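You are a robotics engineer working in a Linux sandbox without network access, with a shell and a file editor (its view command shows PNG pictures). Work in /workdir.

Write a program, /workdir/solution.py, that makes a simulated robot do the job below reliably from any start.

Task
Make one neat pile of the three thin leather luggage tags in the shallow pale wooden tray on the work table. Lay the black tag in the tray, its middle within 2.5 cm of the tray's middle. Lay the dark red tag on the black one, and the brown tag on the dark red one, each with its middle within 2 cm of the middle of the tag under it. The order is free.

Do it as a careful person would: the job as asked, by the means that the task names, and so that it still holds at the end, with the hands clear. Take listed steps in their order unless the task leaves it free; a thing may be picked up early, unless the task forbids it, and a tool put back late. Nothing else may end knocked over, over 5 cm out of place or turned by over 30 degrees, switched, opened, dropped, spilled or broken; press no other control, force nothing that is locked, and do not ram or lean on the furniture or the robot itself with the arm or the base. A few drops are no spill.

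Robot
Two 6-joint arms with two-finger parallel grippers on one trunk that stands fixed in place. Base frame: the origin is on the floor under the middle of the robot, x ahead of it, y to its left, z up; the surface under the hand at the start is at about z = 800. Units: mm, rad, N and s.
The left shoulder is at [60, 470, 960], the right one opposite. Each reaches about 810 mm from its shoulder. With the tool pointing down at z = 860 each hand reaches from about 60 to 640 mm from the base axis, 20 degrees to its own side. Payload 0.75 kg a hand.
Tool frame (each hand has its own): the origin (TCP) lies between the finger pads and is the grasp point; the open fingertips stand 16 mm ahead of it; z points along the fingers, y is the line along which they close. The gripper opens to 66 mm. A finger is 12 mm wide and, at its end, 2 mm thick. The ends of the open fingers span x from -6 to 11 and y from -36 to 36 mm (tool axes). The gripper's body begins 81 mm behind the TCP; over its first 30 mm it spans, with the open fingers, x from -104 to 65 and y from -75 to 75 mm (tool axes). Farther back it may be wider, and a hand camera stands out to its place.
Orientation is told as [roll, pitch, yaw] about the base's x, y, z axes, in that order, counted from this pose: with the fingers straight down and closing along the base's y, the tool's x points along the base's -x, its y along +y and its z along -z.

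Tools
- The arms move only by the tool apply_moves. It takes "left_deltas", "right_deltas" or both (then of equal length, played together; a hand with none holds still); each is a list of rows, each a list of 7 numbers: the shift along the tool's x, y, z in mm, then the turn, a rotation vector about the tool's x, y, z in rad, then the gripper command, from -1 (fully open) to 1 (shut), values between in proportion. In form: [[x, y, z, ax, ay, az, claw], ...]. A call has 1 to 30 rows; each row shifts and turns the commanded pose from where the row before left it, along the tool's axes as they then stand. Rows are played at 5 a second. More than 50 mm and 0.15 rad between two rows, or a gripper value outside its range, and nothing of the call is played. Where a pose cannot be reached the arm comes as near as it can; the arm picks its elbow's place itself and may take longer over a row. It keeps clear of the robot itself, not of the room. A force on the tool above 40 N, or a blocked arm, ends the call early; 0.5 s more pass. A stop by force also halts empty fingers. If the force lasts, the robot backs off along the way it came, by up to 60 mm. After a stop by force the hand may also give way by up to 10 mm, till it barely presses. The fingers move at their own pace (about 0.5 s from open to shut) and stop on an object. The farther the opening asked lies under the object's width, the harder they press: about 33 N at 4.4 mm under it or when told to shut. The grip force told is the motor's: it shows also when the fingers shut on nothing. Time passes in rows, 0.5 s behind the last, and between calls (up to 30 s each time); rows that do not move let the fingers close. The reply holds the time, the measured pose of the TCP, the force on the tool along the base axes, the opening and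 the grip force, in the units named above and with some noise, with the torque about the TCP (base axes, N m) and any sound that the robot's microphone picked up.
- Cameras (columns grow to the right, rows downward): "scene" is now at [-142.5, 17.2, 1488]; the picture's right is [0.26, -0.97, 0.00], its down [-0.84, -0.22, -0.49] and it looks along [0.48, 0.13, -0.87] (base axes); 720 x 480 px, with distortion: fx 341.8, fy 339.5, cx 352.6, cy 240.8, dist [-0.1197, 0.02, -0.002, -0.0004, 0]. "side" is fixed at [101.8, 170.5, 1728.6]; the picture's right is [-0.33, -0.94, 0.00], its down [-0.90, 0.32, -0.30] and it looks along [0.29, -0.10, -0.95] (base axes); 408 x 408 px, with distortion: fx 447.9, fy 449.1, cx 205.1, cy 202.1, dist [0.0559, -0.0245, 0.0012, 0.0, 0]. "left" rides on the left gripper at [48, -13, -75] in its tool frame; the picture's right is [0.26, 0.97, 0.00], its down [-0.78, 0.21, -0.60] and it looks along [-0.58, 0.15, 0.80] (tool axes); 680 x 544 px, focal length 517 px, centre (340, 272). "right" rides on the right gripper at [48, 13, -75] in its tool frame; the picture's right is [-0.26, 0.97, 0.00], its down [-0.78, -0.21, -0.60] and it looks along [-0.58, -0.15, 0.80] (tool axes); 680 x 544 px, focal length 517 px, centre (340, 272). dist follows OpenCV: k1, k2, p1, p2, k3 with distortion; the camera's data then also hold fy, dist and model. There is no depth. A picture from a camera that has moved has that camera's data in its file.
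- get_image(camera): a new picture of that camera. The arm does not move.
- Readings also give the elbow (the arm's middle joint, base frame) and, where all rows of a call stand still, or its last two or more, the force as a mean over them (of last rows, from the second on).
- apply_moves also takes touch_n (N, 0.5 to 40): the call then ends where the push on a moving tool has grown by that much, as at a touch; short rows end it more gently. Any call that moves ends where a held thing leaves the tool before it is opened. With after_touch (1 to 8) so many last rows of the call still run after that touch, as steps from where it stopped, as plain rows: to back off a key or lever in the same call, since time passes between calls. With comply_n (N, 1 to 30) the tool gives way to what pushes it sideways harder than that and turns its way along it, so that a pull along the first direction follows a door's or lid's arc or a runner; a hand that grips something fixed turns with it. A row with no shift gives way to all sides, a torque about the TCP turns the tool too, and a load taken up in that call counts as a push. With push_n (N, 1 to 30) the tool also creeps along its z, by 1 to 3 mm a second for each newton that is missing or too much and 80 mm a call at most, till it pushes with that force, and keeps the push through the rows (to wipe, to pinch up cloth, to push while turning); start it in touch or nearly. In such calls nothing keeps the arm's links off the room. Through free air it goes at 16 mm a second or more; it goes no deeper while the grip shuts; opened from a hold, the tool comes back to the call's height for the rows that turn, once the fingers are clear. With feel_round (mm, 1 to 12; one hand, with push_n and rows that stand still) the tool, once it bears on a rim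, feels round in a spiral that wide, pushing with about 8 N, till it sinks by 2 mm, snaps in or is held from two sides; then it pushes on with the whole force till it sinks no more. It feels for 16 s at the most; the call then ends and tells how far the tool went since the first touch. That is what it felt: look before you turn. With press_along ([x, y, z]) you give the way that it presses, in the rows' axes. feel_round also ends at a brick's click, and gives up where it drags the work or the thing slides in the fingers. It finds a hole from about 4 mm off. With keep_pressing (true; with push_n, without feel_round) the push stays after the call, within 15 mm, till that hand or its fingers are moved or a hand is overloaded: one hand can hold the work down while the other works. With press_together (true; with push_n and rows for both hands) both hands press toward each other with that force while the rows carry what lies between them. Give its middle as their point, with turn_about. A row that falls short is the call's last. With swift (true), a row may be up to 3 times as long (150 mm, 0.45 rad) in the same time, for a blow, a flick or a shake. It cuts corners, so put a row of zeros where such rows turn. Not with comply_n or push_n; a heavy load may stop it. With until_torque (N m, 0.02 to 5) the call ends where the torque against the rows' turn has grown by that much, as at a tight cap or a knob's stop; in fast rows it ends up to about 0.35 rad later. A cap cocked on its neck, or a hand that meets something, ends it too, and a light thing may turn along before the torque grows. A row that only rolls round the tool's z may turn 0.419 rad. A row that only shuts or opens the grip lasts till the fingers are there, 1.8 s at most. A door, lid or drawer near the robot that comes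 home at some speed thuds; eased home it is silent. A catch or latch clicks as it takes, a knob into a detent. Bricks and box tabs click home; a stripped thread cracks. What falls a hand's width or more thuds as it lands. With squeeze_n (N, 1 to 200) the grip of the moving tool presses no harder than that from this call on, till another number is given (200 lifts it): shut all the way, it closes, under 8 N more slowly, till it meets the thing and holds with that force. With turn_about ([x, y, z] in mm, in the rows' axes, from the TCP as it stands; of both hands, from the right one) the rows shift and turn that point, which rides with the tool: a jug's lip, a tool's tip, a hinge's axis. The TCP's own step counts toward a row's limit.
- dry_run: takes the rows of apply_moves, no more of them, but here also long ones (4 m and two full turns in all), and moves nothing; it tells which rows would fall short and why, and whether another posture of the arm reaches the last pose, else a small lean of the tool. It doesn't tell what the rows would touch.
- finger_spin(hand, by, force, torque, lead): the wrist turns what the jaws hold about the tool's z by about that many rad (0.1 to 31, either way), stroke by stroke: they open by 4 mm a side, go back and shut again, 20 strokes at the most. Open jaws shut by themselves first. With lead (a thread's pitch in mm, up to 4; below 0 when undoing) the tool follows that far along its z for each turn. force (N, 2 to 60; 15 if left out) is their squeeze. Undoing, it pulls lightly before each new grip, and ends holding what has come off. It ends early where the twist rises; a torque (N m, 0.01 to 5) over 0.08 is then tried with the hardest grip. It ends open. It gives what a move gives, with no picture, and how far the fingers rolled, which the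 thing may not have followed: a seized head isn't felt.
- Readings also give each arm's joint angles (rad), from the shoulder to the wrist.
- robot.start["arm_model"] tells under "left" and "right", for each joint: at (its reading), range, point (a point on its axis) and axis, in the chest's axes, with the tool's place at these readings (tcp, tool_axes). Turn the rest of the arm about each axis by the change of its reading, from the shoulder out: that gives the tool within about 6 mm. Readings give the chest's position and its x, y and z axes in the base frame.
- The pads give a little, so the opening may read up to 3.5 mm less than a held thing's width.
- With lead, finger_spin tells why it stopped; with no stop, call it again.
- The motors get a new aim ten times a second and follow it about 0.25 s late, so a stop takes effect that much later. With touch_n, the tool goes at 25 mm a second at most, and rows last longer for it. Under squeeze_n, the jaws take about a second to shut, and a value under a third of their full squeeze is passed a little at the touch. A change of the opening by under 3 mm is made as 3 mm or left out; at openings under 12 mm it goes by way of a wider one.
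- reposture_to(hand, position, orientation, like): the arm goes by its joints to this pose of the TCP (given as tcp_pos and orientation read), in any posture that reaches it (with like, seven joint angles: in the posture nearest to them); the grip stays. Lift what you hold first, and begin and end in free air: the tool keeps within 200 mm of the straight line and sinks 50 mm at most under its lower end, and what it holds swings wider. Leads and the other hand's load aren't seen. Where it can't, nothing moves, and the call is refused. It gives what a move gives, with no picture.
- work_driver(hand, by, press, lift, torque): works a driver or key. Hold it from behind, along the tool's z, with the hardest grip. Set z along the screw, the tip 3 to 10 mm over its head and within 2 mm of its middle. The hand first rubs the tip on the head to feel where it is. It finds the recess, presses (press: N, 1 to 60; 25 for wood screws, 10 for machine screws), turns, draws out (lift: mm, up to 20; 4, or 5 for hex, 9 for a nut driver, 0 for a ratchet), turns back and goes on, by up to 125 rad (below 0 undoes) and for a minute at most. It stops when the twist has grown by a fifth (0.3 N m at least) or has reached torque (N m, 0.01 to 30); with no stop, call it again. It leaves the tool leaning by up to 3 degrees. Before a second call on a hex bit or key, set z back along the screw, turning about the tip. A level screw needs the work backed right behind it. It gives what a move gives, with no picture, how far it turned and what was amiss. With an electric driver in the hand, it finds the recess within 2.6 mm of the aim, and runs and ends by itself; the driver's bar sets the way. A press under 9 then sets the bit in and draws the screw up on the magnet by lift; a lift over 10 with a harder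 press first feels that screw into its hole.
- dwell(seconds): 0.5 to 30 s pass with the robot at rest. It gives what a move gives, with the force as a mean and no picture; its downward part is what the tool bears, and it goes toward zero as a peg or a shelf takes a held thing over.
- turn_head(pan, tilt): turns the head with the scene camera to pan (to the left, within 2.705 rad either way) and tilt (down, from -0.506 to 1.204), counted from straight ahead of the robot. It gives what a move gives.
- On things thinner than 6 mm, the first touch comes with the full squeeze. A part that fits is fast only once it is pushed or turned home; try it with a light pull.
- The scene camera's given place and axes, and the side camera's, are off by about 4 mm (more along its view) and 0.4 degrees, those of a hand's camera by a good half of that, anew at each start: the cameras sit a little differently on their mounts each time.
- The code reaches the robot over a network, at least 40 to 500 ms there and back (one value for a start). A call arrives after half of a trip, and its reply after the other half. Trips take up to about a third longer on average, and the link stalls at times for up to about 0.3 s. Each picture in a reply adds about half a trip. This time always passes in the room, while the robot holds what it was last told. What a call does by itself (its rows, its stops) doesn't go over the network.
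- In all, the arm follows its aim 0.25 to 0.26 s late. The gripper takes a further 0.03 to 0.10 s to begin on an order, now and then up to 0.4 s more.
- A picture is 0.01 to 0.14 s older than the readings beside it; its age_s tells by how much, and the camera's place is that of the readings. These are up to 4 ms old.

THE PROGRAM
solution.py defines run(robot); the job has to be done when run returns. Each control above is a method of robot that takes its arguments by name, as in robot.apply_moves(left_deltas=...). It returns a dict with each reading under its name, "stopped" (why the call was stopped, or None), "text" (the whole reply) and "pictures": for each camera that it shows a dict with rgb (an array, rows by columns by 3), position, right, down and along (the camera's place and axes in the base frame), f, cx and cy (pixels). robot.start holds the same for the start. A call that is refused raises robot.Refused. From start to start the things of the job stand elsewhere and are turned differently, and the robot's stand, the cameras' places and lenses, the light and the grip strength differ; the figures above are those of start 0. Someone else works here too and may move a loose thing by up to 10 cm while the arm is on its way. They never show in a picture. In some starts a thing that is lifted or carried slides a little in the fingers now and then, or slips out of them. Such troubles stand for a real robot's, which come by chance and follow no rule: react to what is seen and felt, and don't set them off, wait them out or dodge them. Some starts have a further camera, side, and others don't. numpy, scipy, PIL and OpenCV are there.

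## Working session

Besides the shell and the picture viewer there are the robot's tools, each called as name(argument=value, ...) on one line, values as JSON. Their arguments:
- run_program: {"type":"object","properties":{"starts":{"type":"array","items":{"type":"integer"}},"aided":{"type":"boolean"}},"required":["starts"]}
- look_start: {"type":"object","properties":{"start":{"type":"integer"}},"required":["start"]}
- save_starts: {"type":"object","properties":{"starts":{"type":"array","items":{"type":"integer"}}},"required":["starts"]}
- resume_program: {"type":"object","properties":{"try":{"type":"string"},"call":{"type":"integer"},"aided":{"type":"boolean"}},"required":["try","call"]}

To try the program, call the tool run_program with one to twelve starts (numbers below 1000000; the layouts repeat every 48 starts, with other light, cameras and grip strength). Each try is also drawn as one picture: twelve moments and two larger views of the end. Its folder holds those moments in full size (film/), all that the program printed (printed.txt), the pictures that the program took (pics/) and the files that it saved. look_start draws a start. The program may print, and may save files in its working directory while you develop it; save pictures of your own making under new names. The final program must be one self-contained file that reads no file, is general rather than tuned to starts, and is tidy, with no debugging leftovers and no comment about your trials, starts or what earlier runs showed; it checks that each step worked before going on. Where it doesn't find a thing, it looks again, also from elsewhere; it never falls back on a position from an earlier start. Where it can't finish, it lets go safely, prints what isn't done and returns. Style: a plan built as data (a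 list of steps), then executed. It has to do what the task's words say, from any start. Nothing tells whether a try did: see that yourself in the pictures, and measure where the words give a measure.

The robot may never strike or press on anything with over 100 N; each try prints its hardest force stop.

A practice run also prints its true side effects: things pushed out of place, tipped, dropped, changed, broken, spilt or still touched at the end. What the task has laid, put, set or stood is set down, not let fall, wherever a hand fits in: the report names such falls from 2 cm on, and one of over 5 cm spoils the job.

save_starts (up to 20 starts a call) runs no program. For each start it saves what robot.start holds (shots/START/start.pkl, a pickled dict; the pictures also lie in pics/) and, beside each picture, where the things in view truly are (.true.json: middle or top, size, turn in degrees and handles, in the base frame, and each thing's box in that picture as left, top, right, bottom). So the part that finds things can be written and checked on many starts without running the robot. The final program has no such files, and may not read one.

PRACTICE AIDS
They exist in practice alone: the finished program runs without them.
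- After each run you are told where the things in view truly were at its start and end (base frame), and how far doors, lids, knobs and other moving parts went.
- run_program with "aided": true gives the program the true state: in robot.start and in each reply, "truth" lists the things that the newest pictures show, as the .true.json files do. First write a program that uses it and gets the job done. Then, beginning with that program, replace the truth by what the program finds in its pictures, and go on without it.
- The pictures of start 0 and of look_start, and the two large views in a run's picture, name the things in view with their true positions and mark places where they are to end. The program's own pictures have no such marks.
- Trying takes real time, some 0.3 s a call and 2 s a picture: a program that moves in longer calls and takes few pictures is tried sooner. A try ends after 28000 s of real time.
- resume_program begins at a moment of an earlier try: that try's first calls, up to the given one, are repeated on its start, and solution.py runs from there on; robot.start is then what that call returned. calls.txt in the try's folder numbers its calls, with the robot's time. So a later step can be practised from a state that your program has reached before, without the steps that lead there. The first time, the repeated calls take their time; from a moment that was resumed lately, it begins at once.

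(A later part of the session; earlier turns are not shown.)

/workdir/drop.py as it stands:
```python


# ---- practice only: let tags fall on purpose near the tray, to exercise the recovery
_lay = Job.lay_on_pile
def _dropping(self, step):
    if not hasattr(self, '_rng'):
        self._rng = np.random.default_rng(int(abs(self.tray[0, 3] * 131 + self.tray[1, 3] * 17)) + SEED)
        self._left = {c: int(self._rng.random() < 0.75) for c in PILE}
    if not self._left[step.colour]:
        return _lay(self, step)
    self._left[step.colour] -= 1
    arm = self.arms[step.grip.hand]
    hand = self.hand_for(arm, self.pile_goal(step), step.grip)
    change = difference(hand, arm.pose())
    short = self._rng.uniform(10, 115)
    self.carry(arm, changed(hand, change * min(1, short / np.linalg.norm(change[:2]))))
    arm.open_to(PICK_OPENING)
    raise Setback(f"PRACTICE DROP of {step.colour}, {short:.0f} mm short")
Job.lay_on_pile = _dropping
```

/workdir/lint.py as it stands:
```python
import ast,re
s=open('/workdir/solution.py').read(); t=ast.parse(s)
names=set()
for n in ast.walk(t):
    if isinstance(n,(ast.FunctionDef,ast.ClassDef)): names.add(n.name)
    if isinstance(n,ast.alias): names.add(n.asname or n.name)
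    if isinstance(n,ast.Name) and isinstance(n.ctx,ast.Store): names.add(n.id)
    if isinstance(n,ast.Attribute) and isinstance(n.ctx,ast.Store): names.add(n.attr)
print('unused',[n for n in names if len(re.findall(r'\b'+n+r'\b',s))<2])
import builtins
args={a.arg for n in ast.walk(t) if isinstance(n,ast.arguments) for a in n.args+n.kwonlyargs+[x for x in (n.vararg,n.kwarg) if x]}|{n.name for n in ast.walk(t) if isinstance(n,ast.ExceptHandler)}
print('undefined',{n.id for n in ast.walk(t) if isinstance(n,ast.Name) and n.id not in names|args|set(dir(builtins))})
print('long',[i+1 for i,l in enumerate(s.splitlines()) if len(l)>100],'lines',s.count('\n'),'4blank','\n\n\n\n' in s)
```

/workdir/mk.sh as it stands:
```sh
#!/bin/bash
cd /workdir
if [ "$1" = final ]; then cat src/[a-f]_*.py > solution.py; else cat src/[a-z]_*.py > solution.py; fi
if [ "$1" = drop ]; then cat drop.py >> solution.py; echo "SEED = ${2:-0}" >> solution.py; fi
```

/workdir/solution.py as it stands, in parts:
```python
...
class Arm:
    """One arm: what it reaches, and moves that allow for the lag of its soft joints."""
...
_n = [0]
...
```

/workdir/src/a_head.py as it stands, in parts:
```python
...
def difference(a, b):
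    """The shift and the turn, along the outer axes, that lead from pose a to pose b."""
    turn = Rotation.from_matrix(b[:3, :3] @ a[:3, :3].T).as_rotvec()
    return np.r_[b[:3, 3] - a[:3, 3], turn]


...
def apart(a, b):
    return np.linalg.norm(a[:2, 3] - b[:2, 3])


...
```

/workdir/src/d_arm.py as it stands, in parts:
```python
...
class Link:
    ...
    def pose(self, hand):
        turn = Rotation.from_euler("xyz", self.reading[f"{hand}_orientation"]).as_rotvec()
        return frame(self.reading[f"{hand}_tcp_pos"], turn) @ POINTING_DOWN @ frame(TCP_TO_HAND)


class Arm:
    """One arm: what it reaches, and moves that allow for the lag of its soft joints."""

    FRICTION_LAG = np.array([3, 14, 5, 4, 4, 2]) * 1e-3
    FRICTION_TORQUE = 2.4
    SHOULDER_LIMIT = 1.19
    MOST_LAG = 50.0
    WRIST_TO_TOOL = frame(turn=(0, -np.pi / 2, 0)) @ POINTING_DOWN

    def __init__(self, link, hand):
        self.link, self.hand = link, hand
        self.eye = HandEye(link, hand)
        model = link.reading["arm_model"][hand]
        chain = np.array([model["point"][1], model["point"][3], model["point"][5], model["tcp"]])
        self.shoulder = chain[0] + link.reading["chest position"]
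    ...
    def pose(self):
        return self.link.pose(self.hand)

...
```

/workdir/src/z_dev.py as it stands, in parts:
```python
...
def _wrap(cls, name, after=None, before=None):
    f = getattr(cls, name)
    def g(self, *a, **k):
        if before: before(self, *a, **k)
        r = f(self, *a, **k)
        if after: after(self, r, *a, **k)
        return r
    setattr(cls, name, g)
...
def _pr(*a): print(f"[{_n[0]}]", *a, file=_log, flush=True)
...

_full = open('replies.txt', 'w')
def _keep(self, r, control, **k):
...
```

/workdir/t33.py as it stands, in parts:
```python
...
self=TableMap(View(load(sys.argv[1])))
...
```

```bash
cd /workdir && head -12 runs/024_start44/log.txt | cut -c1-260; grep -c SETBACK runs/024_start44/log.txt; python - <<'E'
s=open('/workdir/src/z_dev.py').read()
s=s[:s.index("_full = open")]+'''_most = [0]
def _lag(self, reply):
    d = np.linalg.norm(difference(self.pose(), self.command)[:3])
    if d > _most[0] + 1: _most[0] = d; _pr('MOSTLAG', round(d, 1))
_wrap(Arm, 'hindrance', before=_lag)
_wrap(Arm, 'in_reach', lambda s, r, p: r is not p and _pr('CLAMP', round(apart(r, p), 1)))
'''
open('/workdir/src/z_dev.py','w').write(s)
E
./mk.sh
```

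```text
[1]       go r [353.6 -34.8 831.9] err [-1.7  0.1 -6.3] [-0.8  0.5  0.3] F [-3.6, -7.8, 2.2] gap 66.0 t 128.0
[2]       go r [ 337.8 -397.5  965.9] err [-2.2  2.5 -4.1] [ 0.7  0.6 -0.2] F [12.5, 4.2, 0.3] gap 66.0 t 134.3
[4]    rim score 1.235 [462.1  93.3 800. ] ypr[95.  0.  0.]
[4]  survey tray [462.9  96.3 800. ] ypr[94.5  0.   0. ] bla[468.2  99.5 804. ] ypr[-135.    0.    0.] | dar[346.2 -80.5 800. ] ypr[-90.  -0.   0.] | bro[377.  358.5 800. ] ypr[-90.  -0.   0.] 1
[4] PLAN lay on pile dark red left end0 lean20 short9 [468.2  99.5 804. ] ypr[-135.    0.    0.]; lay on pile brown left end0 lean20 short9 [468.2  99.5 804. ] ypr[-135.    0.    0.]
[4] STEP pick dark red left end0 lean20 short9 
[5]       go l [339.4 400.1 968.7] err [-0.6  0.1 -1.3] [0.3 0.2 0.1] F [-10.9, 3.9, -3.9] gap 66.0 t 138.6
[6]    calibrate left True [ 39.5 -13.7 -89.2]
[7]       go l [348.    6.7 863. ] err [ 1.8  4.5 -7. ] [ 1.2 -0.2  0.3] F [-6.6, 12.7, 2.3] gap 56.1 t 143.3
[8]    sight [346.3 -80.5 801.3] ypr[-93.3  -1.   -0.2] hand in tag [-86.   -3.5  63.3] ypr[  3.4 -17.8   0.4]
[8]    offset left [ 0.1 -0.   1.3] [-1.   0.2 -3.3]
[9]       go l [349.7 -50.7 827.6] err [ 1.6 -1.8 -0.5] [-0.3  0.1 -0. ] F [-12.8, 21.3, 0.2] gap 56.1 t 145.9
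0
```

run_program(starts=[44,92,140,80,94,87])

```text
start 44: the program ran to its end; ended at 249 s after 172 calls; force stops 0; side effects: none; picture: runs/025_start44/film.png
truly, at the start (base frame, mm): leather luggage tag middle [280.0, -35.0, 802.0], turned 180.0 degrees; leather tag tray middle [467.0, 101.0, 806.0], turned 95.0 degrees; leather luggage tag middle [346.0, -193.0, 802.0], turned 180.0 degrees; leather luggage tag middle [379.0, 358.0, 802.0], turned 180.0 degrees; wool ball middle [580.0, -293.0, 839.0], turned -150.0 degrees; work table right drawer middle [422.0, -125.0, 694.0], slid to 0.0 (shut 0.0, open 323.0); rechargeable battery middle [600.0, 270.0, 817.0], turned -92.0 degrees; battery tester test button middle [645.0, 88.0, 830.0], slid to -0.0 (shut 0.0, open 3.0); rechargeable battery middle [600.0, 350.0, 817.0], turned -96.0 degrees; battery tester middle [660.0, 120.0, 822.0], turned -84.0 degrees; battery tester bay contact spring middle [685.0, 147.0, 838.0], slid to -0.0 (shut 0.0, open 3.0); battery tray middle [630.0, 310.0, 808.0], turned -90.0 degrees
truly, at the end (base frame, mm): leather luggage tag middle [470.0, 100.0, 807.0], turned -175.0 degrees; leather tag tray middle [468.0, 101.0, 806.0], turned 95.0 degrees; leather luggage tag middle [462.0, 102.0, 811.0], turned -173.0 degrees; leather luggage tag middle [459.0, 98.0, 816.0], turned -173.0 degrees; wool ball middle [580.0, -293.0, 839.0], turned -150.0 degrees; work table middle drawer middle [422.0, 450.0, 694.0], slid to 0.0 (shut 0.0, open 323.0); rechargeable battery middle [600.0, 443.0, 817.0], turned -88.0 degrees; rechargeable battery middle [600.0, 350.0, 817.0], turned -96.0 degrees; rechargeable battery middle [600.0,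 270.0, 817.0], turned -92.0 degrees; thimble middle [610.0, 515.0, 815.0], turned -90.0 degrees; spare battery dish middle [630.0, 443.0, 808.0], turned -90.0 degrees; battery tray middle [630.0, 310.0, 808.0], turned -90.0 degrees; rechargeable battery middle [660.0, 443.0, 817.0], turned -84.0 degrees; jewellery tray middle [610.0, 580.0, 806.0], turned -90.0 degrees; work table right drawer middle [422.0, -125.0, 694.0], slid to 0.0 (shut 0.0, open 323.0); wool winder crank middle [745.0, -474.0, 874.0], turned to 0.0 degrees (shut 0.0, open 360.0)
truly, parts that move: work table right drawer slides from 0 (shut) to 323 (open) mm: 0 at the start, 0 to 0 on the way, 0 at the end; battery tester test button slides from 0 (shut) to 3 (open) mm: -0 at the start, -0 to -0 on the way, -0 at the end; battery tester bay contact spring slides from 0 (shut) to 3 (open) mm: -0 at the start, -0 to -0 on the way, -0 at the end; work table middle drawer slides from 0 (shut) to 323 (open) mm: 0 at the start, 0 to 0 on the way, 0 at the end; wool winder crank turns from 0 (shut) to 360 (open) degrees: 0 at the start, 0 to 0 on the way, 0 at the end; camping lantern switch slides from 0 (shut) to 24 (open) mm: 0 at the start, 0 to 0 on the way, 0 at the end
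Setback: the hand camera does not see the black tag where it was.
The three tags are piled in the tray.

start 92: the program ran to its end; ended at 189 s after 171 calls; force stops 0; side effects: none; picture: runs/025_start92/film.png
truly, at the start (base frame, mm): leather luggage tag middle [280.0, -35.0, 802.0], turned 180.0 degrees; leather tag tray middle [467.0, 101.0, 806.0], turned 95.0 degrees; leather luggage tag middle [346.0, -193.0, 802.0], turned 180.0 degrees; leather luggage tag middle [379.0, 358.0, 802.0], turned 180.0 degrees; wool ball middle [580.0, -293.0, 839.0], turned -150.0 degrees; work table right drawer middle [422.0, -125.0, 694.0], slid to 0.0 (shut 0.0, open 323.0); battery tester test button middle [645.0, 88.0, 830.0], slid to -0.0 (shut 0.0, open 3.0)
truly, at the end (base frame, mm): leather luggage tag middle [467.0, 100.0, 807.0], turned 136.0 degrees; leather tag tray middle [467.0, 101.0, 806.0], turned 95.0 degrees; leather luggage tag middle [468.0, 98.0, 811.0], turned 136.0 degrees; leather luggage tag middle [466.0, 95.0, 816.0], turned 136.0 degrees; wool ball middle [580.0, -293.0, 839.0], turned -150.0 degrees; rechargeable battery middle [600.0, 350.0, 817.0], turned -96.0 degrees; rechargeable battery middle [600.0, 443.0, 817.0], turned -88.0 degrees; work table middle drawer middle [422.0, 450.0, 694.0], slid to 0.0 (shut 0.0, open 323.0); rechargeable battery middle [600.0, 270.0, 817.0], turned -92.0 degrees; thimble middle [610.0, 515.0, 815.0], turned -90.0 degrees; spare battery dish middle [630.0, 443.0, 808.0], turned -90.0 degrees; battery tray middle [630.0, 310.0, 808.0], turned -90.0 degrees; rechargeable battery middle [660.0, 443.0, 817.0], turned -84.0 degrees; flower brooch middle [610.0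, 575.0, 809.0], turned -90.0 degrees; jewellery tray middle [610.0, 580.0, 806.0], turned -90.0 degrees; baby's bangle middle [610.0, 635.0, 808.0], turned -90.0 degrees
truly, parts that move: work table right drawer slides from 0 (shut) to 323 (open) mm: 0 at the start, 0 to 0 on the way, 0 at the end; battery tester test button slides from 0 (shut) to 3 (open) mm: -0 at the start, -0 to -0 on the way, -0 at the end; work table middle drawer slides from 0 (shut) to 323 (open) mm: 0 at the start, 0 to 0 on the way, 0 at the end; wool winder crank turns from 0 (shut) to 360 (open) degrees: 0 at the start, 0 to 0 on the way, 0 at the end; battery tester bay contact spring slides from 0 (shut) to 3 (open) mm: -0 at the start, -0 to -0 on the way, -0 at the end; camping lantern switch slides from 0 (shut) to 24 (open) mm: 0 at the start, 0 to 0 on the way, 0 at the end; camping lantern battery cover turns from 0 (shut) to 88 (open) degrees: -0 at the start, -0 to -0 on the way, -0 at the end
The three tags are piled in the tray.

start 140: the program ran to its end; ended at 212 s after 172 calls; force stops 0; side effects: none; picture: runs/025_start140/film.png
truly, at the start (base frame, mm): leather luggage tag middle [280.0, -35.0, 802.0], turned 180.0 degrees; leather tag tray middle [467.0, 101.0, 806.0], turned 95.0 degrees; leather luggage tag middle [346.0, -193.0, 802.0], turned 180.0 degrees; leather luggage tag middle [379.0, 358.0, 802.0], turned 180.0 degrees; work table right drawer middle [422.0, -125.0, 694.0], slid to 0.0 (shut 0.0, open 323.0); wool ball middle [580.0, -293.0, 839.0], turned -150.0 degrees; rechargeable battery middle [600.0, 270.0, 817.0], turned -92.0 degrees; battery tester test button middle [645.0, 88.0, 830.0], slid to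 -0.0 (shut 0.0, open 3.0); battery tester middle [660.0, 120.0, 822.0], turned -84.0 degrees; battery tester bay contact spring middle [685.0, 147.0, 838.0], slid to -0.0 (shut 0.0, open 3.0); rechargeable battery middle [600.0, 350.0, 817.0], turned -96.0 degrees; battery tray middle [630.0, 310.0, 808.0], turned -90.0 degrees
truly, at the end (base frame, mm): leather luggage tag middle [465.0, 107.0, 807.0], turned 136.0 degrees; leather tag tray middle [468.0, 100.0, 806.0], turned 95.0 degrees; leather luggage tag middle [466.0, 111.0, 811.0], turned 135.0 degrees; leather luggage tag middle [470.0, 98.0, 816.0], turned 136.0 degrees; wool ball middle [580.0, -293.0, 839.0], turned -150.0 degrees; rechargeable battery middle [600.0, 350.0, 817.0], turned -96.0 degrees; rechargeable battery middle [600.0, 443.0, 817.0], turned -88.0 degrees; work table middle drawer middle [422.0, 450.0, 694.0], slid to 0.0 (shut 0.0, open 323.0); rechargeable battery middle [600.0, 270.0, 817.0], turned -92.0 degrees; thimble middle [610.0, 515.0, 815.0], turned -90.0 degrees; spare battery dish middle [630.0, 443.0, 808.0], turned -90.0 degrees; battery tray middle [630.0, 310.0, 808.0], turned -90.0 degrees; rechargeable battery middle [660.0, 443.0, 817.0], turned -84.0 degrees; flower brooch middle [610.0, 575.0, 809.0], turned -90.0 degrees; jewellery tray middle [610.0, 580.0, 806.0], turned -90.0 degrees; baby's bangle middle [610.0, 635.0, 808.0], turned -90.0 degrees
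truly, parts that move: work table right drawer slides from 0 (shut) to 323 (open) mm: 0 at the start, 0 to 0 on the way, 0 at the end; battery tester test button slides from 0 (shut) to 3 (open) mm: -0 at the start, -0 to -0 on the way, -0 at the end; battery tester bay contact spring slides from 0 (shut) to 3 (open) mm: -0 at the start, -0 to -0 on the way, -0 at the end; work table middle drawer slides from 0 (shut) to 323 (open) mm: 0 at the start, 0 to 0 on the way, 0 at the end; wool winder crank turns from 0 (shut) to 360 (open) degrees: 0 at the start, 0 to 0 on the way, 0 at the end; camping lantern switch slides from 0 (shut) to 24 (open) mm: 0 at the start, 0 to 0 on the way, 0 at the end; camping lantern battery cover turns from 0 (shut) to 88 (open) degrees: -0 at the start, -0 to -0 on the way, -0 at the end
The three tags are piled in the tray.

start 80: the program ran to its end; ended at 233 s after 186 calls; force stops 0; side effects: none; picture: runs/025_start80/film.png
truly, at the start (base frame, mm): leather luggage tag middle [405.0, -124.0, 802.0], turned 180.0 degrees; leather tag tray middle [571.0, -218.0, 806.0], turned 111.0 degrees; leather luggage tag middle [379.0, -238.0, 802.0], turned 180.0 degrees; leather luggage tag middle [565.0, 38.0, 802.0], turned 180.0 degrees; work table right drawer middle [522.0, -175.0, 694.0], slid to 0.0 (shut 0.0, open 323.0); wool ball middle [680.0, -489.0, 839.0], turned -150.0 degrees; battery tester middle [760.0, 70.0, 822.0], turned -84.0 degrees
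truly, at the end (base frame, mm): leather luggage tag middle [567.0, -217.0, 806.0], turned -169.0 degrees; leather tag tray middle [571.0, -218.0, 806.0], turned 111.0 degrees; leather luggage tag middle [569.0, -216.0, 811.0], turned -169.0 degrees; leather luggage tag middle [569.0, -218.0, 816.0], turned -170.0 degrees; work table middle drawer middle [522.0, 400.0, 694.0], slid to 0.0 (shut 0.0, open 323.0); wool ball middle [680.0, -489.0, 839.0], turned -150.0 degrees; rechargeable battery middle [700.0, 393.0, 817.0], turned -88.0 degrees; rechargeable battery middle [700.0, 300.0, 817.0], turned -96.0 degrees; thimble middle [710.0, 465.0, 815.0], turned -90.0 degrees; work table right drawer middle [522.0, -175.0, 694.0], slid to 0.0 (shut 0.0, open 323.0); flower brooch middle [710.0, 525.0, 809.0], turned -90.0 degrees; spare battery dish middle [730.0, 393.0, 808.0], turned -90.0 degrees; jewellery tray middle [710.0, 530.0, 806.0], turned -90.0 degrees; rechargeable battery middle [700.0, 220.0, 817.0], turned -92.0 degrees
truly, parts that move: work table right drawer slides from 0 (shut) to 323 (open) mm: 0 at the start, 0 to 0 on the way, 0 at the end; work table middle drawer slides from 0 (shut) to 323 (open) mm: 0 at the start, 0 to 0 on the way, 0 at the end; battery tester test button slides from 0 (shut) to 3 (open) mm: -0 at the start, -0 to -0 on the way, -0 at the end; wool winder crank turns from 0 (shut) to 360 (open) degrees: 0 at the start, 0 to 0 on the way, 0 at the end; eyelet press lever turns from 0 (shut) to 55 (open) degrees: -0 at the start, -0 to -0 on the way, -0 at the end; wool winder spindle turns from 0 (shut) to 360 (open) degrees: 0 at the start, 0 to 0 on the way, 0 at the end; battery tester bay contact spring slides from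 0 (shut) to 3 (open) mm: -0 at the start, -0 to -0 on the way, -0 at the end; camping lantern switch slides from 0 (shut) to 24 (open) mm: 0 at the start, 0 to 0 on the way, 0 at the end
The three tags are piled in the tray.

start 94: the program ran to its end; ended at 221 s after 165 calls; force stops 0; side effects: none; picture: runs/025_start94/film.png
truly, at the start (base frame, mm): leather luggage tag middle [317.0, -183.0, 802.0], turned 180.0 degrees; leather tag tray middle [507.0, -101.0, 806.0], turned -77.0 degrees; leather luggage tag middle [429.0, -355.0, 802.0], turned 180.0 degrees; leather luggage tag middle [430.0, 154.0, 802.0], turned 180.0 degrees; wool ball middle [630.0, -453.0, 839.0], turned -150.0 degrees; work table right drawer middle [472.0, -125.0, 694.0], slid to 0.0 (shut 0.0, open 323.0)
truly, at the end (base frame, mm): leather luggage tag middle [503.0, -100.0, 807.0], turned -168.0 degrees; leather tag tray middle [507.0, -101.0, 806.0], turned -77.0 degrees; leather luggage tag middle [504.0, -101.0, 811.0], turned -168.0 degrees; leather luggage tag middle [508.0, -100.0, 816.0], turned -168.0 degrees; wool ball middle [630.0, -453.0, 839.0], turned -150.0 degrees; work table middle drawer middle [472.0, 450.0, 694.0], slid to 0.0 (shut 0.0, open 323.0); rechargeable battery middle [650.0, 350.0, 817.0], turned -96.0 degrees; rechargeable battery middle [650.0, 443.0, 817.0], turned -88.0 degrees; rechargeable battery middle [650.0, 270.0, 817.0], turned -92.0 degrees; thimble middle [660.0, 515.0, 815.0], turned -90.0 degrees; spare battery dish middle [680.0, 443.0, 808.0], turned -90.0 degrees; battery tray middle [680.0, 310.0, 808.0], turned -90.0 degrees; flower brooch middle [660.0, 575.0, 809.0], turned -90.0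 degrees; rechargeable battery middle [710.0, 443.0, 817.0], turned -84.0 degrees; jewellery tray middle [660.0, 580.0, 806.0], turned -90.0 degrees; work table right drawer middle [472.0, -125.0, 694.0], slid to 0.0 (shut 0.0, open 323.0)
truly, parts that move: work table right drawer slides from 0 (shut) to 323 (open) mm: 0 at the start, 0 to 0 on the way, 0 at the end; work table middle drawer slides from 0 (shut) to 323 (open) mm: 0 at the start, 0 to 0 on the way, 0 at the end; battery tester test button slides from 0 (shut) to 3 (open) mm: -0 at the start, -0 to -0 on the way, -0 at the end; wool winder crank turns from 0 (shut) to 360 (open) degrees: 0 at the start, 0 to 0 on the way, 0 at the end; battery tester bay contact spring slides from 0 (shut) to 3 (open) mm: -0 at the start, -0 to -0 on the way, -0 at the end
Setback: the hand camera does not see the black tag where it was.
The three tags are piled in the tray.

start 87: the program ran to its end; ended at 205 s after 156 calls; force stops 0; side effects: none; picture: runs/025_start87/film.png
truly, at the start (base frame, mm): leather luggage tag middle [346.0, -18.0, 802.0], turned -180.0 degrees; leather tag tray middle [544.0, -108.0, 806.0], turned -148.0 degrees; leather luggage tag middle [390.0, -257.0, 802.0], turned -180.0 degrees; leather luggage tag middle [335.0, 263.0, 802.0], turned -180.0 degrees; wool ball middle [562.0, -400.0, 839.0], turned -150.0 degrees; rechargeable battery middle [650.0, 220.0, 817.0], turned -92.0 degrees; battery tester test button middle [695.0, 39.0, 830.0], slid to -0.0 (shut 0.0, open 3.0); rechargeable battery middle [650.0, 300.0, 817.0], turned -96.0 degrees; battery tester middle [710.0, 70.0, 822.0], turned -84.0 degrees; work table right drawer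 middle [472.0, -175.0, 694.0], slid to 0.0 (shut 0.0, open 323.0); battery tray middle [680.0, 260.0, 808.0], turned -90.0 degrees; battery tester bay contact spring middle [735.0, 97.0, 838.0], slid to -0.0 (shut 0.0, open 3.0); work table middle drawer middle [472.0, 400.0, 694.0], slid to 0.0 (shut 0.0, open 323.0)
truly, at the end (base frame, mm): leather luggage tag middle [540.0, -109.0, 807.0], turned 122.0 degrees; leather tag tray middle [544.0, -108.0, 806.0], turned -148.0 degrees; leather luggage tag middle [540.0, -105.0, 811.0], turned 121.0 degrees; leather luggage tag middle [539.0, -108.0, 816.0], turned 121.0 degrees; wool ball middle [562.0, -400.0, 839.0], turned -150.0 degrees; work table middle drawer middle [472.0, 400.0, 694.0], slid to 0.0 (shut 0.0, open 323.0); rechargeable battery middle [650.0, 393.0, 817.0], turned -88.0 degrees; rechargeable battery middle [650.0, 300.0, 817.0], turned -96.0 degrees; thimble middle [660.0, 465.0, 815.0], turned -90.0 degrees; spare battery dish middle [680.0, 393.0, 808.0], turned -90.0 degrees; flower brooch middle [660.0, 525.0, 809.0], turned -90.0 degrees; jewellery tray middle [660.0, 530.0, 806.0], turned -90.0 degrees; rechargeable battery middle [650.0, 220.0, 817.0], turned -92.0 degrees; work table right drawer middle [472.0, -175.0, 694.0], slid to 0.0 (shut 0.0, open 323.0); rechargeable battery middle [710.0, 393.0, 817.0], turned -84.0 degrees; baby's bangle middle [660.0, 585.0, 808.0], turned -90.0 degrees
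truly, parts that move: battery tester test button slides from 0 (shut) to 3 (open) mm: -0 at the start, -0 to -0 on the way, -0 at the end; work table right drawer slides from 0 (shut) to 323 (open) mm: 0 at the start, 0 to 0 on the way, 0 at the end; battery tester bay contact spring slides from 0 (shut) to 3 (open) mm: -0 at the start, -0 to -0 on the way, -0 at the end; work table middle drawer slides from 0 (shut) to 323 (open) mm: 0 at the start, 0 to 0 on the way, 0 at the end
The three tags are piled in the tray.
```

```bash
cd /workdir && for r in runs/025_*; do echo $r $(grep MOSTLAG $r/log.txt | tail -1) clamps $(grep CLAMP $r/log.txt | awk '{print $1 $3}' | tr '\n' ' '); done; grep -v "sink\|MOSTLAG" runs/025_start140/log.txt | tail -24 | cut -c1-230; ./mk.sh; cat >> solution.py <<'E'
_in_reach = Arm.in_reach
Arm.in_reach = lambda self, pose: _in_reach(self, pose) if _n[0] else pose
_backed = backed
def backed(hand, distance): return _backed(hand, distance if _n[0] else 90)
E
```

```text
runs/025_start140 [105] MOSTLAG 27.2 clamps
runs/025_start44 [32] MOSTLAG 28.2 clamps [94]1.7 [96]3.5 [96]14.0 [96]26.2
runs/025_start80 [161] MOSTLAG 30.0 clamps
runs/025_start87 [132] MOSTLAG 28.3 clamps
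runs/025_start92 [104] MOSTLAG 27.0 clamps [88]12.1
runs/025_start94 [141] MOSTLAG 35.2 clamps
[149]       go l [432.8 184.2 836.4] err [0.2 1.  1.3] [ 0.6 -0.2  0.1] F [-12.4, 14.7, 0.6] gap 43.2 t 186.0
[150]       go l [462.6  97.  833.3] err [-0.9  0.2 -1.7] [-0.2  0.4  0.3] F [-15.0, 19.6, -0.4] gap 43.2 t 188.1
[151]    likeness 0.95
[151]    hand_for [468.1 106.2 814. ] ypr[-133.5    0.     0. ] -> [463.5  96.8 818.8]
[152]    hold  [9.3 0.4 1.4] ypr[-179.7  -20.3    0.1]
[152]    hand_for [468.1 106.2 814. ] ypr[-133.5    0.     0. ] -> [463.5  96.8 818.8]
[153]       go l [464.2  95.8 829.1] err [ 0.7 -1.   0. ] [ 0.3 -0.3 -0. ] F [-4.4, 6.6, 3.3] gap 43.2 t 190.0
[154]       go l [463.7  94.9 825.1] err [ 0.2 -1.9  0.3] [-0.4  0.  -0.1] F [4.5, -7.0, 4.3] gap 43.2 t 191.2
[164]    touched True [465.9  95.7 815.3] lowest 798.8
[165]    open_to 50.0 gap 49.9 0.1 [466.   96.  815.3]
[166]       go l [463.6  98.  821.2] err [-2.4  2.  -9.1] [ 0.4  0.7 -0.2] F [0.2, -1.2, -8.2] gap 50.2 t 203.2
[167]       go l [466.2  97.7 829.3] err [ 0.2  1.7 -1. ] [0.3 0.1 0.1] F [-1.6, 1.7, -7.9] gap 50.2 t 204.5
[168]       go l [445.   79.6 848.9] err [-1.3 -1.2  2.1] [ 0.  -0.3 -0.5] F [-1.1, 2.8, -8.8] gap 56.2 t 206.0
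[169]    sight [470.6 103.3 810.7] ypr[-137.3   -1.2   -1.9] hand in tag [35.6 -1.1 37.4] ypr[-179.   -19.4   -4.1]
[169] STEP check pile brown 
[170]       go l [343.4 396.7 983.4] err [ 3.4 -3.3 13.4] [-2.  -0.7  0.4] F [13.5, -3.0, 2.7] gap 56.2 t 210.7
[171]    rim score 0.7451 [464.2  98.5 800. ] ypr[95.  0.  0.]
[171]    overhang 7.7 [470.1  96.6 814. ] ypr[-135.    0.    0.]
[171]  survey tray [468.2  97.9 800. ] ypr[96.  0.  0.] bla?[470.  100.8 804. ] ypr[-133.5    0.     0. ] | dar?[468.1 106.2 809. ] ypr[-133.5    0.     0. ] | bro[470.1  96.6 814. ] ypr[-135.    0.    0.] 3
[171]    offset left [ 0.2  4.7 -3.3] [ 0.6  2.1 -2.4]
[172]    rim score 0.7867 [464.2  98.5 800. ] ypr[95.  0.  0.]
[172]    overhang 6.8 [469.6  97.2 814. ] ypr[-138.    0.    0.]
[172]  survey tray [468.2  97.9 800. ] ypr[96.  0.  0.] bla?[469.7 101.3 804. ] ypr[-136.5    0.     0. ] | dar?[468.1 106.8 809. ] ypr[-136.5    0.     0. ] | bro[469.6  97.2 814. ] ypr[-138.    0.    0.] 3
[172] PLAN 
```

resume_program(try="019_start44", call=89)

```text
start 44: the program ran to its end; ended at 253 s after 85 calls; force stops 0; side effects: none; picture: runs/026_start44/film.png
truly, at the start (base frame, mm): leather luggage tag middle [280.0, -35.0, 802.0], turned 180.0 degrees; leather tag tray middle [467.0, 101.0, 806.0], turned 95.0 degrees; leather luggage tag middle [346.0, -193.0, 802.0], turned 180.0 degrees; leather luggage tag middle [379.0, 358.0, 802.0], turned 180.0 degrees; wool ball middle [580.0, -293.0, 839.0], turned -150.0 degrees; work table right drawer middle [422.0, -125.0, 694.0], slid to 0.0 (shut 0.0, open 323.0); rechargeable battery middle [600.0, 270.0, 817.0], turned -92.0 degrees; battery tester test button middle [645.0, 88.0, 830.0], slid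 to -0.0 (shut 0.0, open 3.0); rechargeable battery middle [600.0, 350.0, 817.0], turned -96.0 degrees; battery tester middle [660.0, 120.0, 822.0], turned -84.0 degrees; battery tester bay contact spring middle [685.0, 147.0, 838.0], slid to -0.0 (shut 0.0, open 3.0); battery tray middle [630.0, 310.0, 808.0], turned -90.0 degrees
truly, at the end (base frame, mm): leather luggage tag middle [470.0, 102.0, 807.0], turned 135.0 degrees; leather tag tray middle [467.0, 101.0, 806.0], turned 95.0 degrees; leather luggage tag middle [470.0, 108.0, 811.0], turned 135.0 degrees; leather luggage tag middle [472.0, 107.0, 816.0], turned 134.0 degrees; wool ball middle [580.0, -293.0, 839.0], turned -150.0 degrees; work table middle drawer middle [422.0, 450.0, 694.0], slid to 0.0 (shut 0.0, open 323.0); rechargeable battery middle [600.0, 350.0, 817.0], turned -96.0 degrees; rechargeable battery middle [600.0, 443.0, 817.0], turned -88.0 degrees; rechargeable battery middle [600.0, 270.0, 817.0], turned -92.0 degrees; thimble middle [610.0, 515.0, 815.0], turned -90.0 degrees; spare battery dish middle [630.0, 443.0, 808.0], turned -90.0 degrees; battery tray middle [630.0, 310.0, 808.0], turned -90.0 degrees; rechargeable battery middle [660.0, 443.0, 817.0], turned -84.0 degrees; jewellery tray middle [610.0, 580.0, 806.0], turned -90.0 degrees; work table right drawer middle [422.0, -125.0, 694.0], slid to 0.0 (shut 0.0, open 323.0); wool winder crank middle [745.0, -474.0, 874.0], turned to 0.0 degrees (shut 0.0, open 360.0)
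truly, parts that move: work table right drawer slides from 0 (shut) to 323 (open) mm: 0 at the start, 0 to 0 on the way, 0 at the end; battery tester test button slides from 0 (shut) to 3 (open) mm: -0 at the start, -0 to -0 on the way, -0 at the end; battery tester bay contact spring slides from 0 (shut) to 3 (open) mm: -0 at the start, -0 to -0 on the way, -0 at the end; work table middle drawer slides from 0 (shut) to 323 (open) mm: 0 at the start, 0 to 0 on the way, 0 at the end; wool winder crank turns from 0 (shut) to 360 (open) degrees: 0 at the start, 0 to 0 on the way, 0 at the end; camping lantern battery cover turns from 0 (shut) to 88 (open) degrees: -0 at the start, -0 to -0 on the way, -0 at the end; ultrasonic cleaner start button slides from 0 (shut) to 3 (open) mm: -0 at the start, -0 to -0 on the way, -0 at the end
The three tags are piled in the tray.
```

```bash
cd /workdir && head -4 runs/026_start44/log.txt | cut -c1-220; grep "SETBACK\|MOSTLAG" runs/026_start44/log.txt | tail -3; sed -i 's/MOST_LAG = 50.0/MOST_LAG = 60.0/' src/d_arm.py; ./mk.sh final; python lint.py; cp solution.py final_v2.py; md5sum solution.py; diff final_v1.py solution.py
```

```text
[1] MOSTLAG 6.7
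[1]       go r [ 338.5 -399.1  965.8] err [-1.5  0.9 -4.2] [ 0.7  0.4 -0. ] F [15.0, 4.9, 0.9] gap 66.0 t 133.1
[3]    rim score 1.2361 [462.1  93.3 800. ] ypr[95.  0.  0.]
[3]  survey tray [462.8  97.3 800. ] ypr[94.5  0.   0. ] bla[468.2  99.6 804. ] ypr[-135.    0.    0.] | dar[346.2 -80.5 800. ] ypr[-90.  -0.   0.] | bro[377.  358.5 800. ] ypr[-90.  -0.   0.] 1
[1] MOSTLAG 6.7
[6] MOSTLAG 8.5
[19] MOSTLAG 32.5
unused ['run']
undefined set()
long [] lines 1361 4blank False
5d6c5d26be264fa24180c23d96d4ba0e  solution.py
45a46
> SLACK = 20.0
548a550,551
>     SHOULDER_LIMIT = 1.19
>     MOST_LAG = 60.0
618a622,625
>     def overstretched(self, pose, slack):
>         return (np.linalg.norm(self.stretch(pose)) > 0.94 * (self.upper + self.fore) + slack
>                 or self.joints(pose)[1] > self.SHOULDER_LIMIT)
> 
621,622c628,629
<         longest = 0.94 * (self.upper + self.fore) + slack
<         if not all(130 - slack < np.linalg.norm(self.stretch(pose)) < longest for pose in way):
---
>         if any(np.linalg.norm(self.stretch(pose)) < 130 - slack or self.overstretched(pose, slack)
>                for pose in way):
630a638,653
>     def in_reach(self, pose):
>         """The pose, drawn level toward the shoulder if it would stretch the arm too far."""
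>         for _ in range(100):
>             if not self.overstretched(pose, SLACK):
>                 break
>             pose = frame(-0.003 * self.stretch(pose) * (1, 1, 0)) @ pose
>         return pose
> 
>     def hindrance(self, reply):
>         """What kept the hand from following its command to the end; None if nothing did."""
>         troubles = [reply["stopped"]]
>         troubles += [f"{name}: {reply[name]}" for name in reply if "out of reach" in name]
>         if np.linalg.norm(difference(self.pose(), self.command)[:3]) > self.MOST_LAG:
>             troubles.append(f"the {self.hand} hand is not where it was sent")
>         return next(filter(None, troubles), None)
> 
644,646d666
<             if reply["stopped"]:
<                 self.command, self.directions = self.pose(), np.zeros(6)
<                 raise Setback(reply["stopped"])
647a668,670
>             if hindrance := self.hindrance(reply):
>                 self.command, self.directions = self.pose(), np.zeros(6)
>                 raise Setback(hindrance)
653c676
<             way += between(way[-1], goal, stride, stride / 300)
---
>             way += map(self.in_reach, between(way[-1], goal, stride, stride / 300))
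710a734,736
>     def parked(self):
>         return np.linalg.norm(difference(self.pose(), self.home)[:3]) < 30
> 
712,714c738,745
<         if np.linalg.norm(difference(self.pose(), self.home)[:3]) > 30:
<             clear = at_level(backed(self.pose(), 20), max(self.pose()[2, 3], TABLE_Z + 110))
<             self.go(clear, self.home)
---
>         """Lift the hand clear and take it home, straight there if it is hindered on the way."""
>         clear = at_level(backed(self.pose(), 20), max(self.pose()[2, 3], TABLE_Z + 110))
>         for way in ([clear, self.home], [self.home]):
>             with suppress(Setback):
>                 if not self.parked():
>                     self.go(*way)
>         if not self.parked():
>             raise Setback(f"the {self.hand} hand did not get out of the way")
980c1011
<                          if camera in robot.start["pictures"]]
---
>                          if camera == "scene" or camera in robot.start["pictures"]]
1138c1169
<         if not arm.reaches([arm.pose(), hand, lifted(hand, CARRY_HEIGHT)], slack=20):
---
>         if not arm.reaches([arm.pose(), hand, lifted(hand, CARRY_HEIGHT)], SLACK):
1233c1264
<             if arm.reaches([hand], slack=20):
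---
>             if arm.reaches([hand], SLACK):
```

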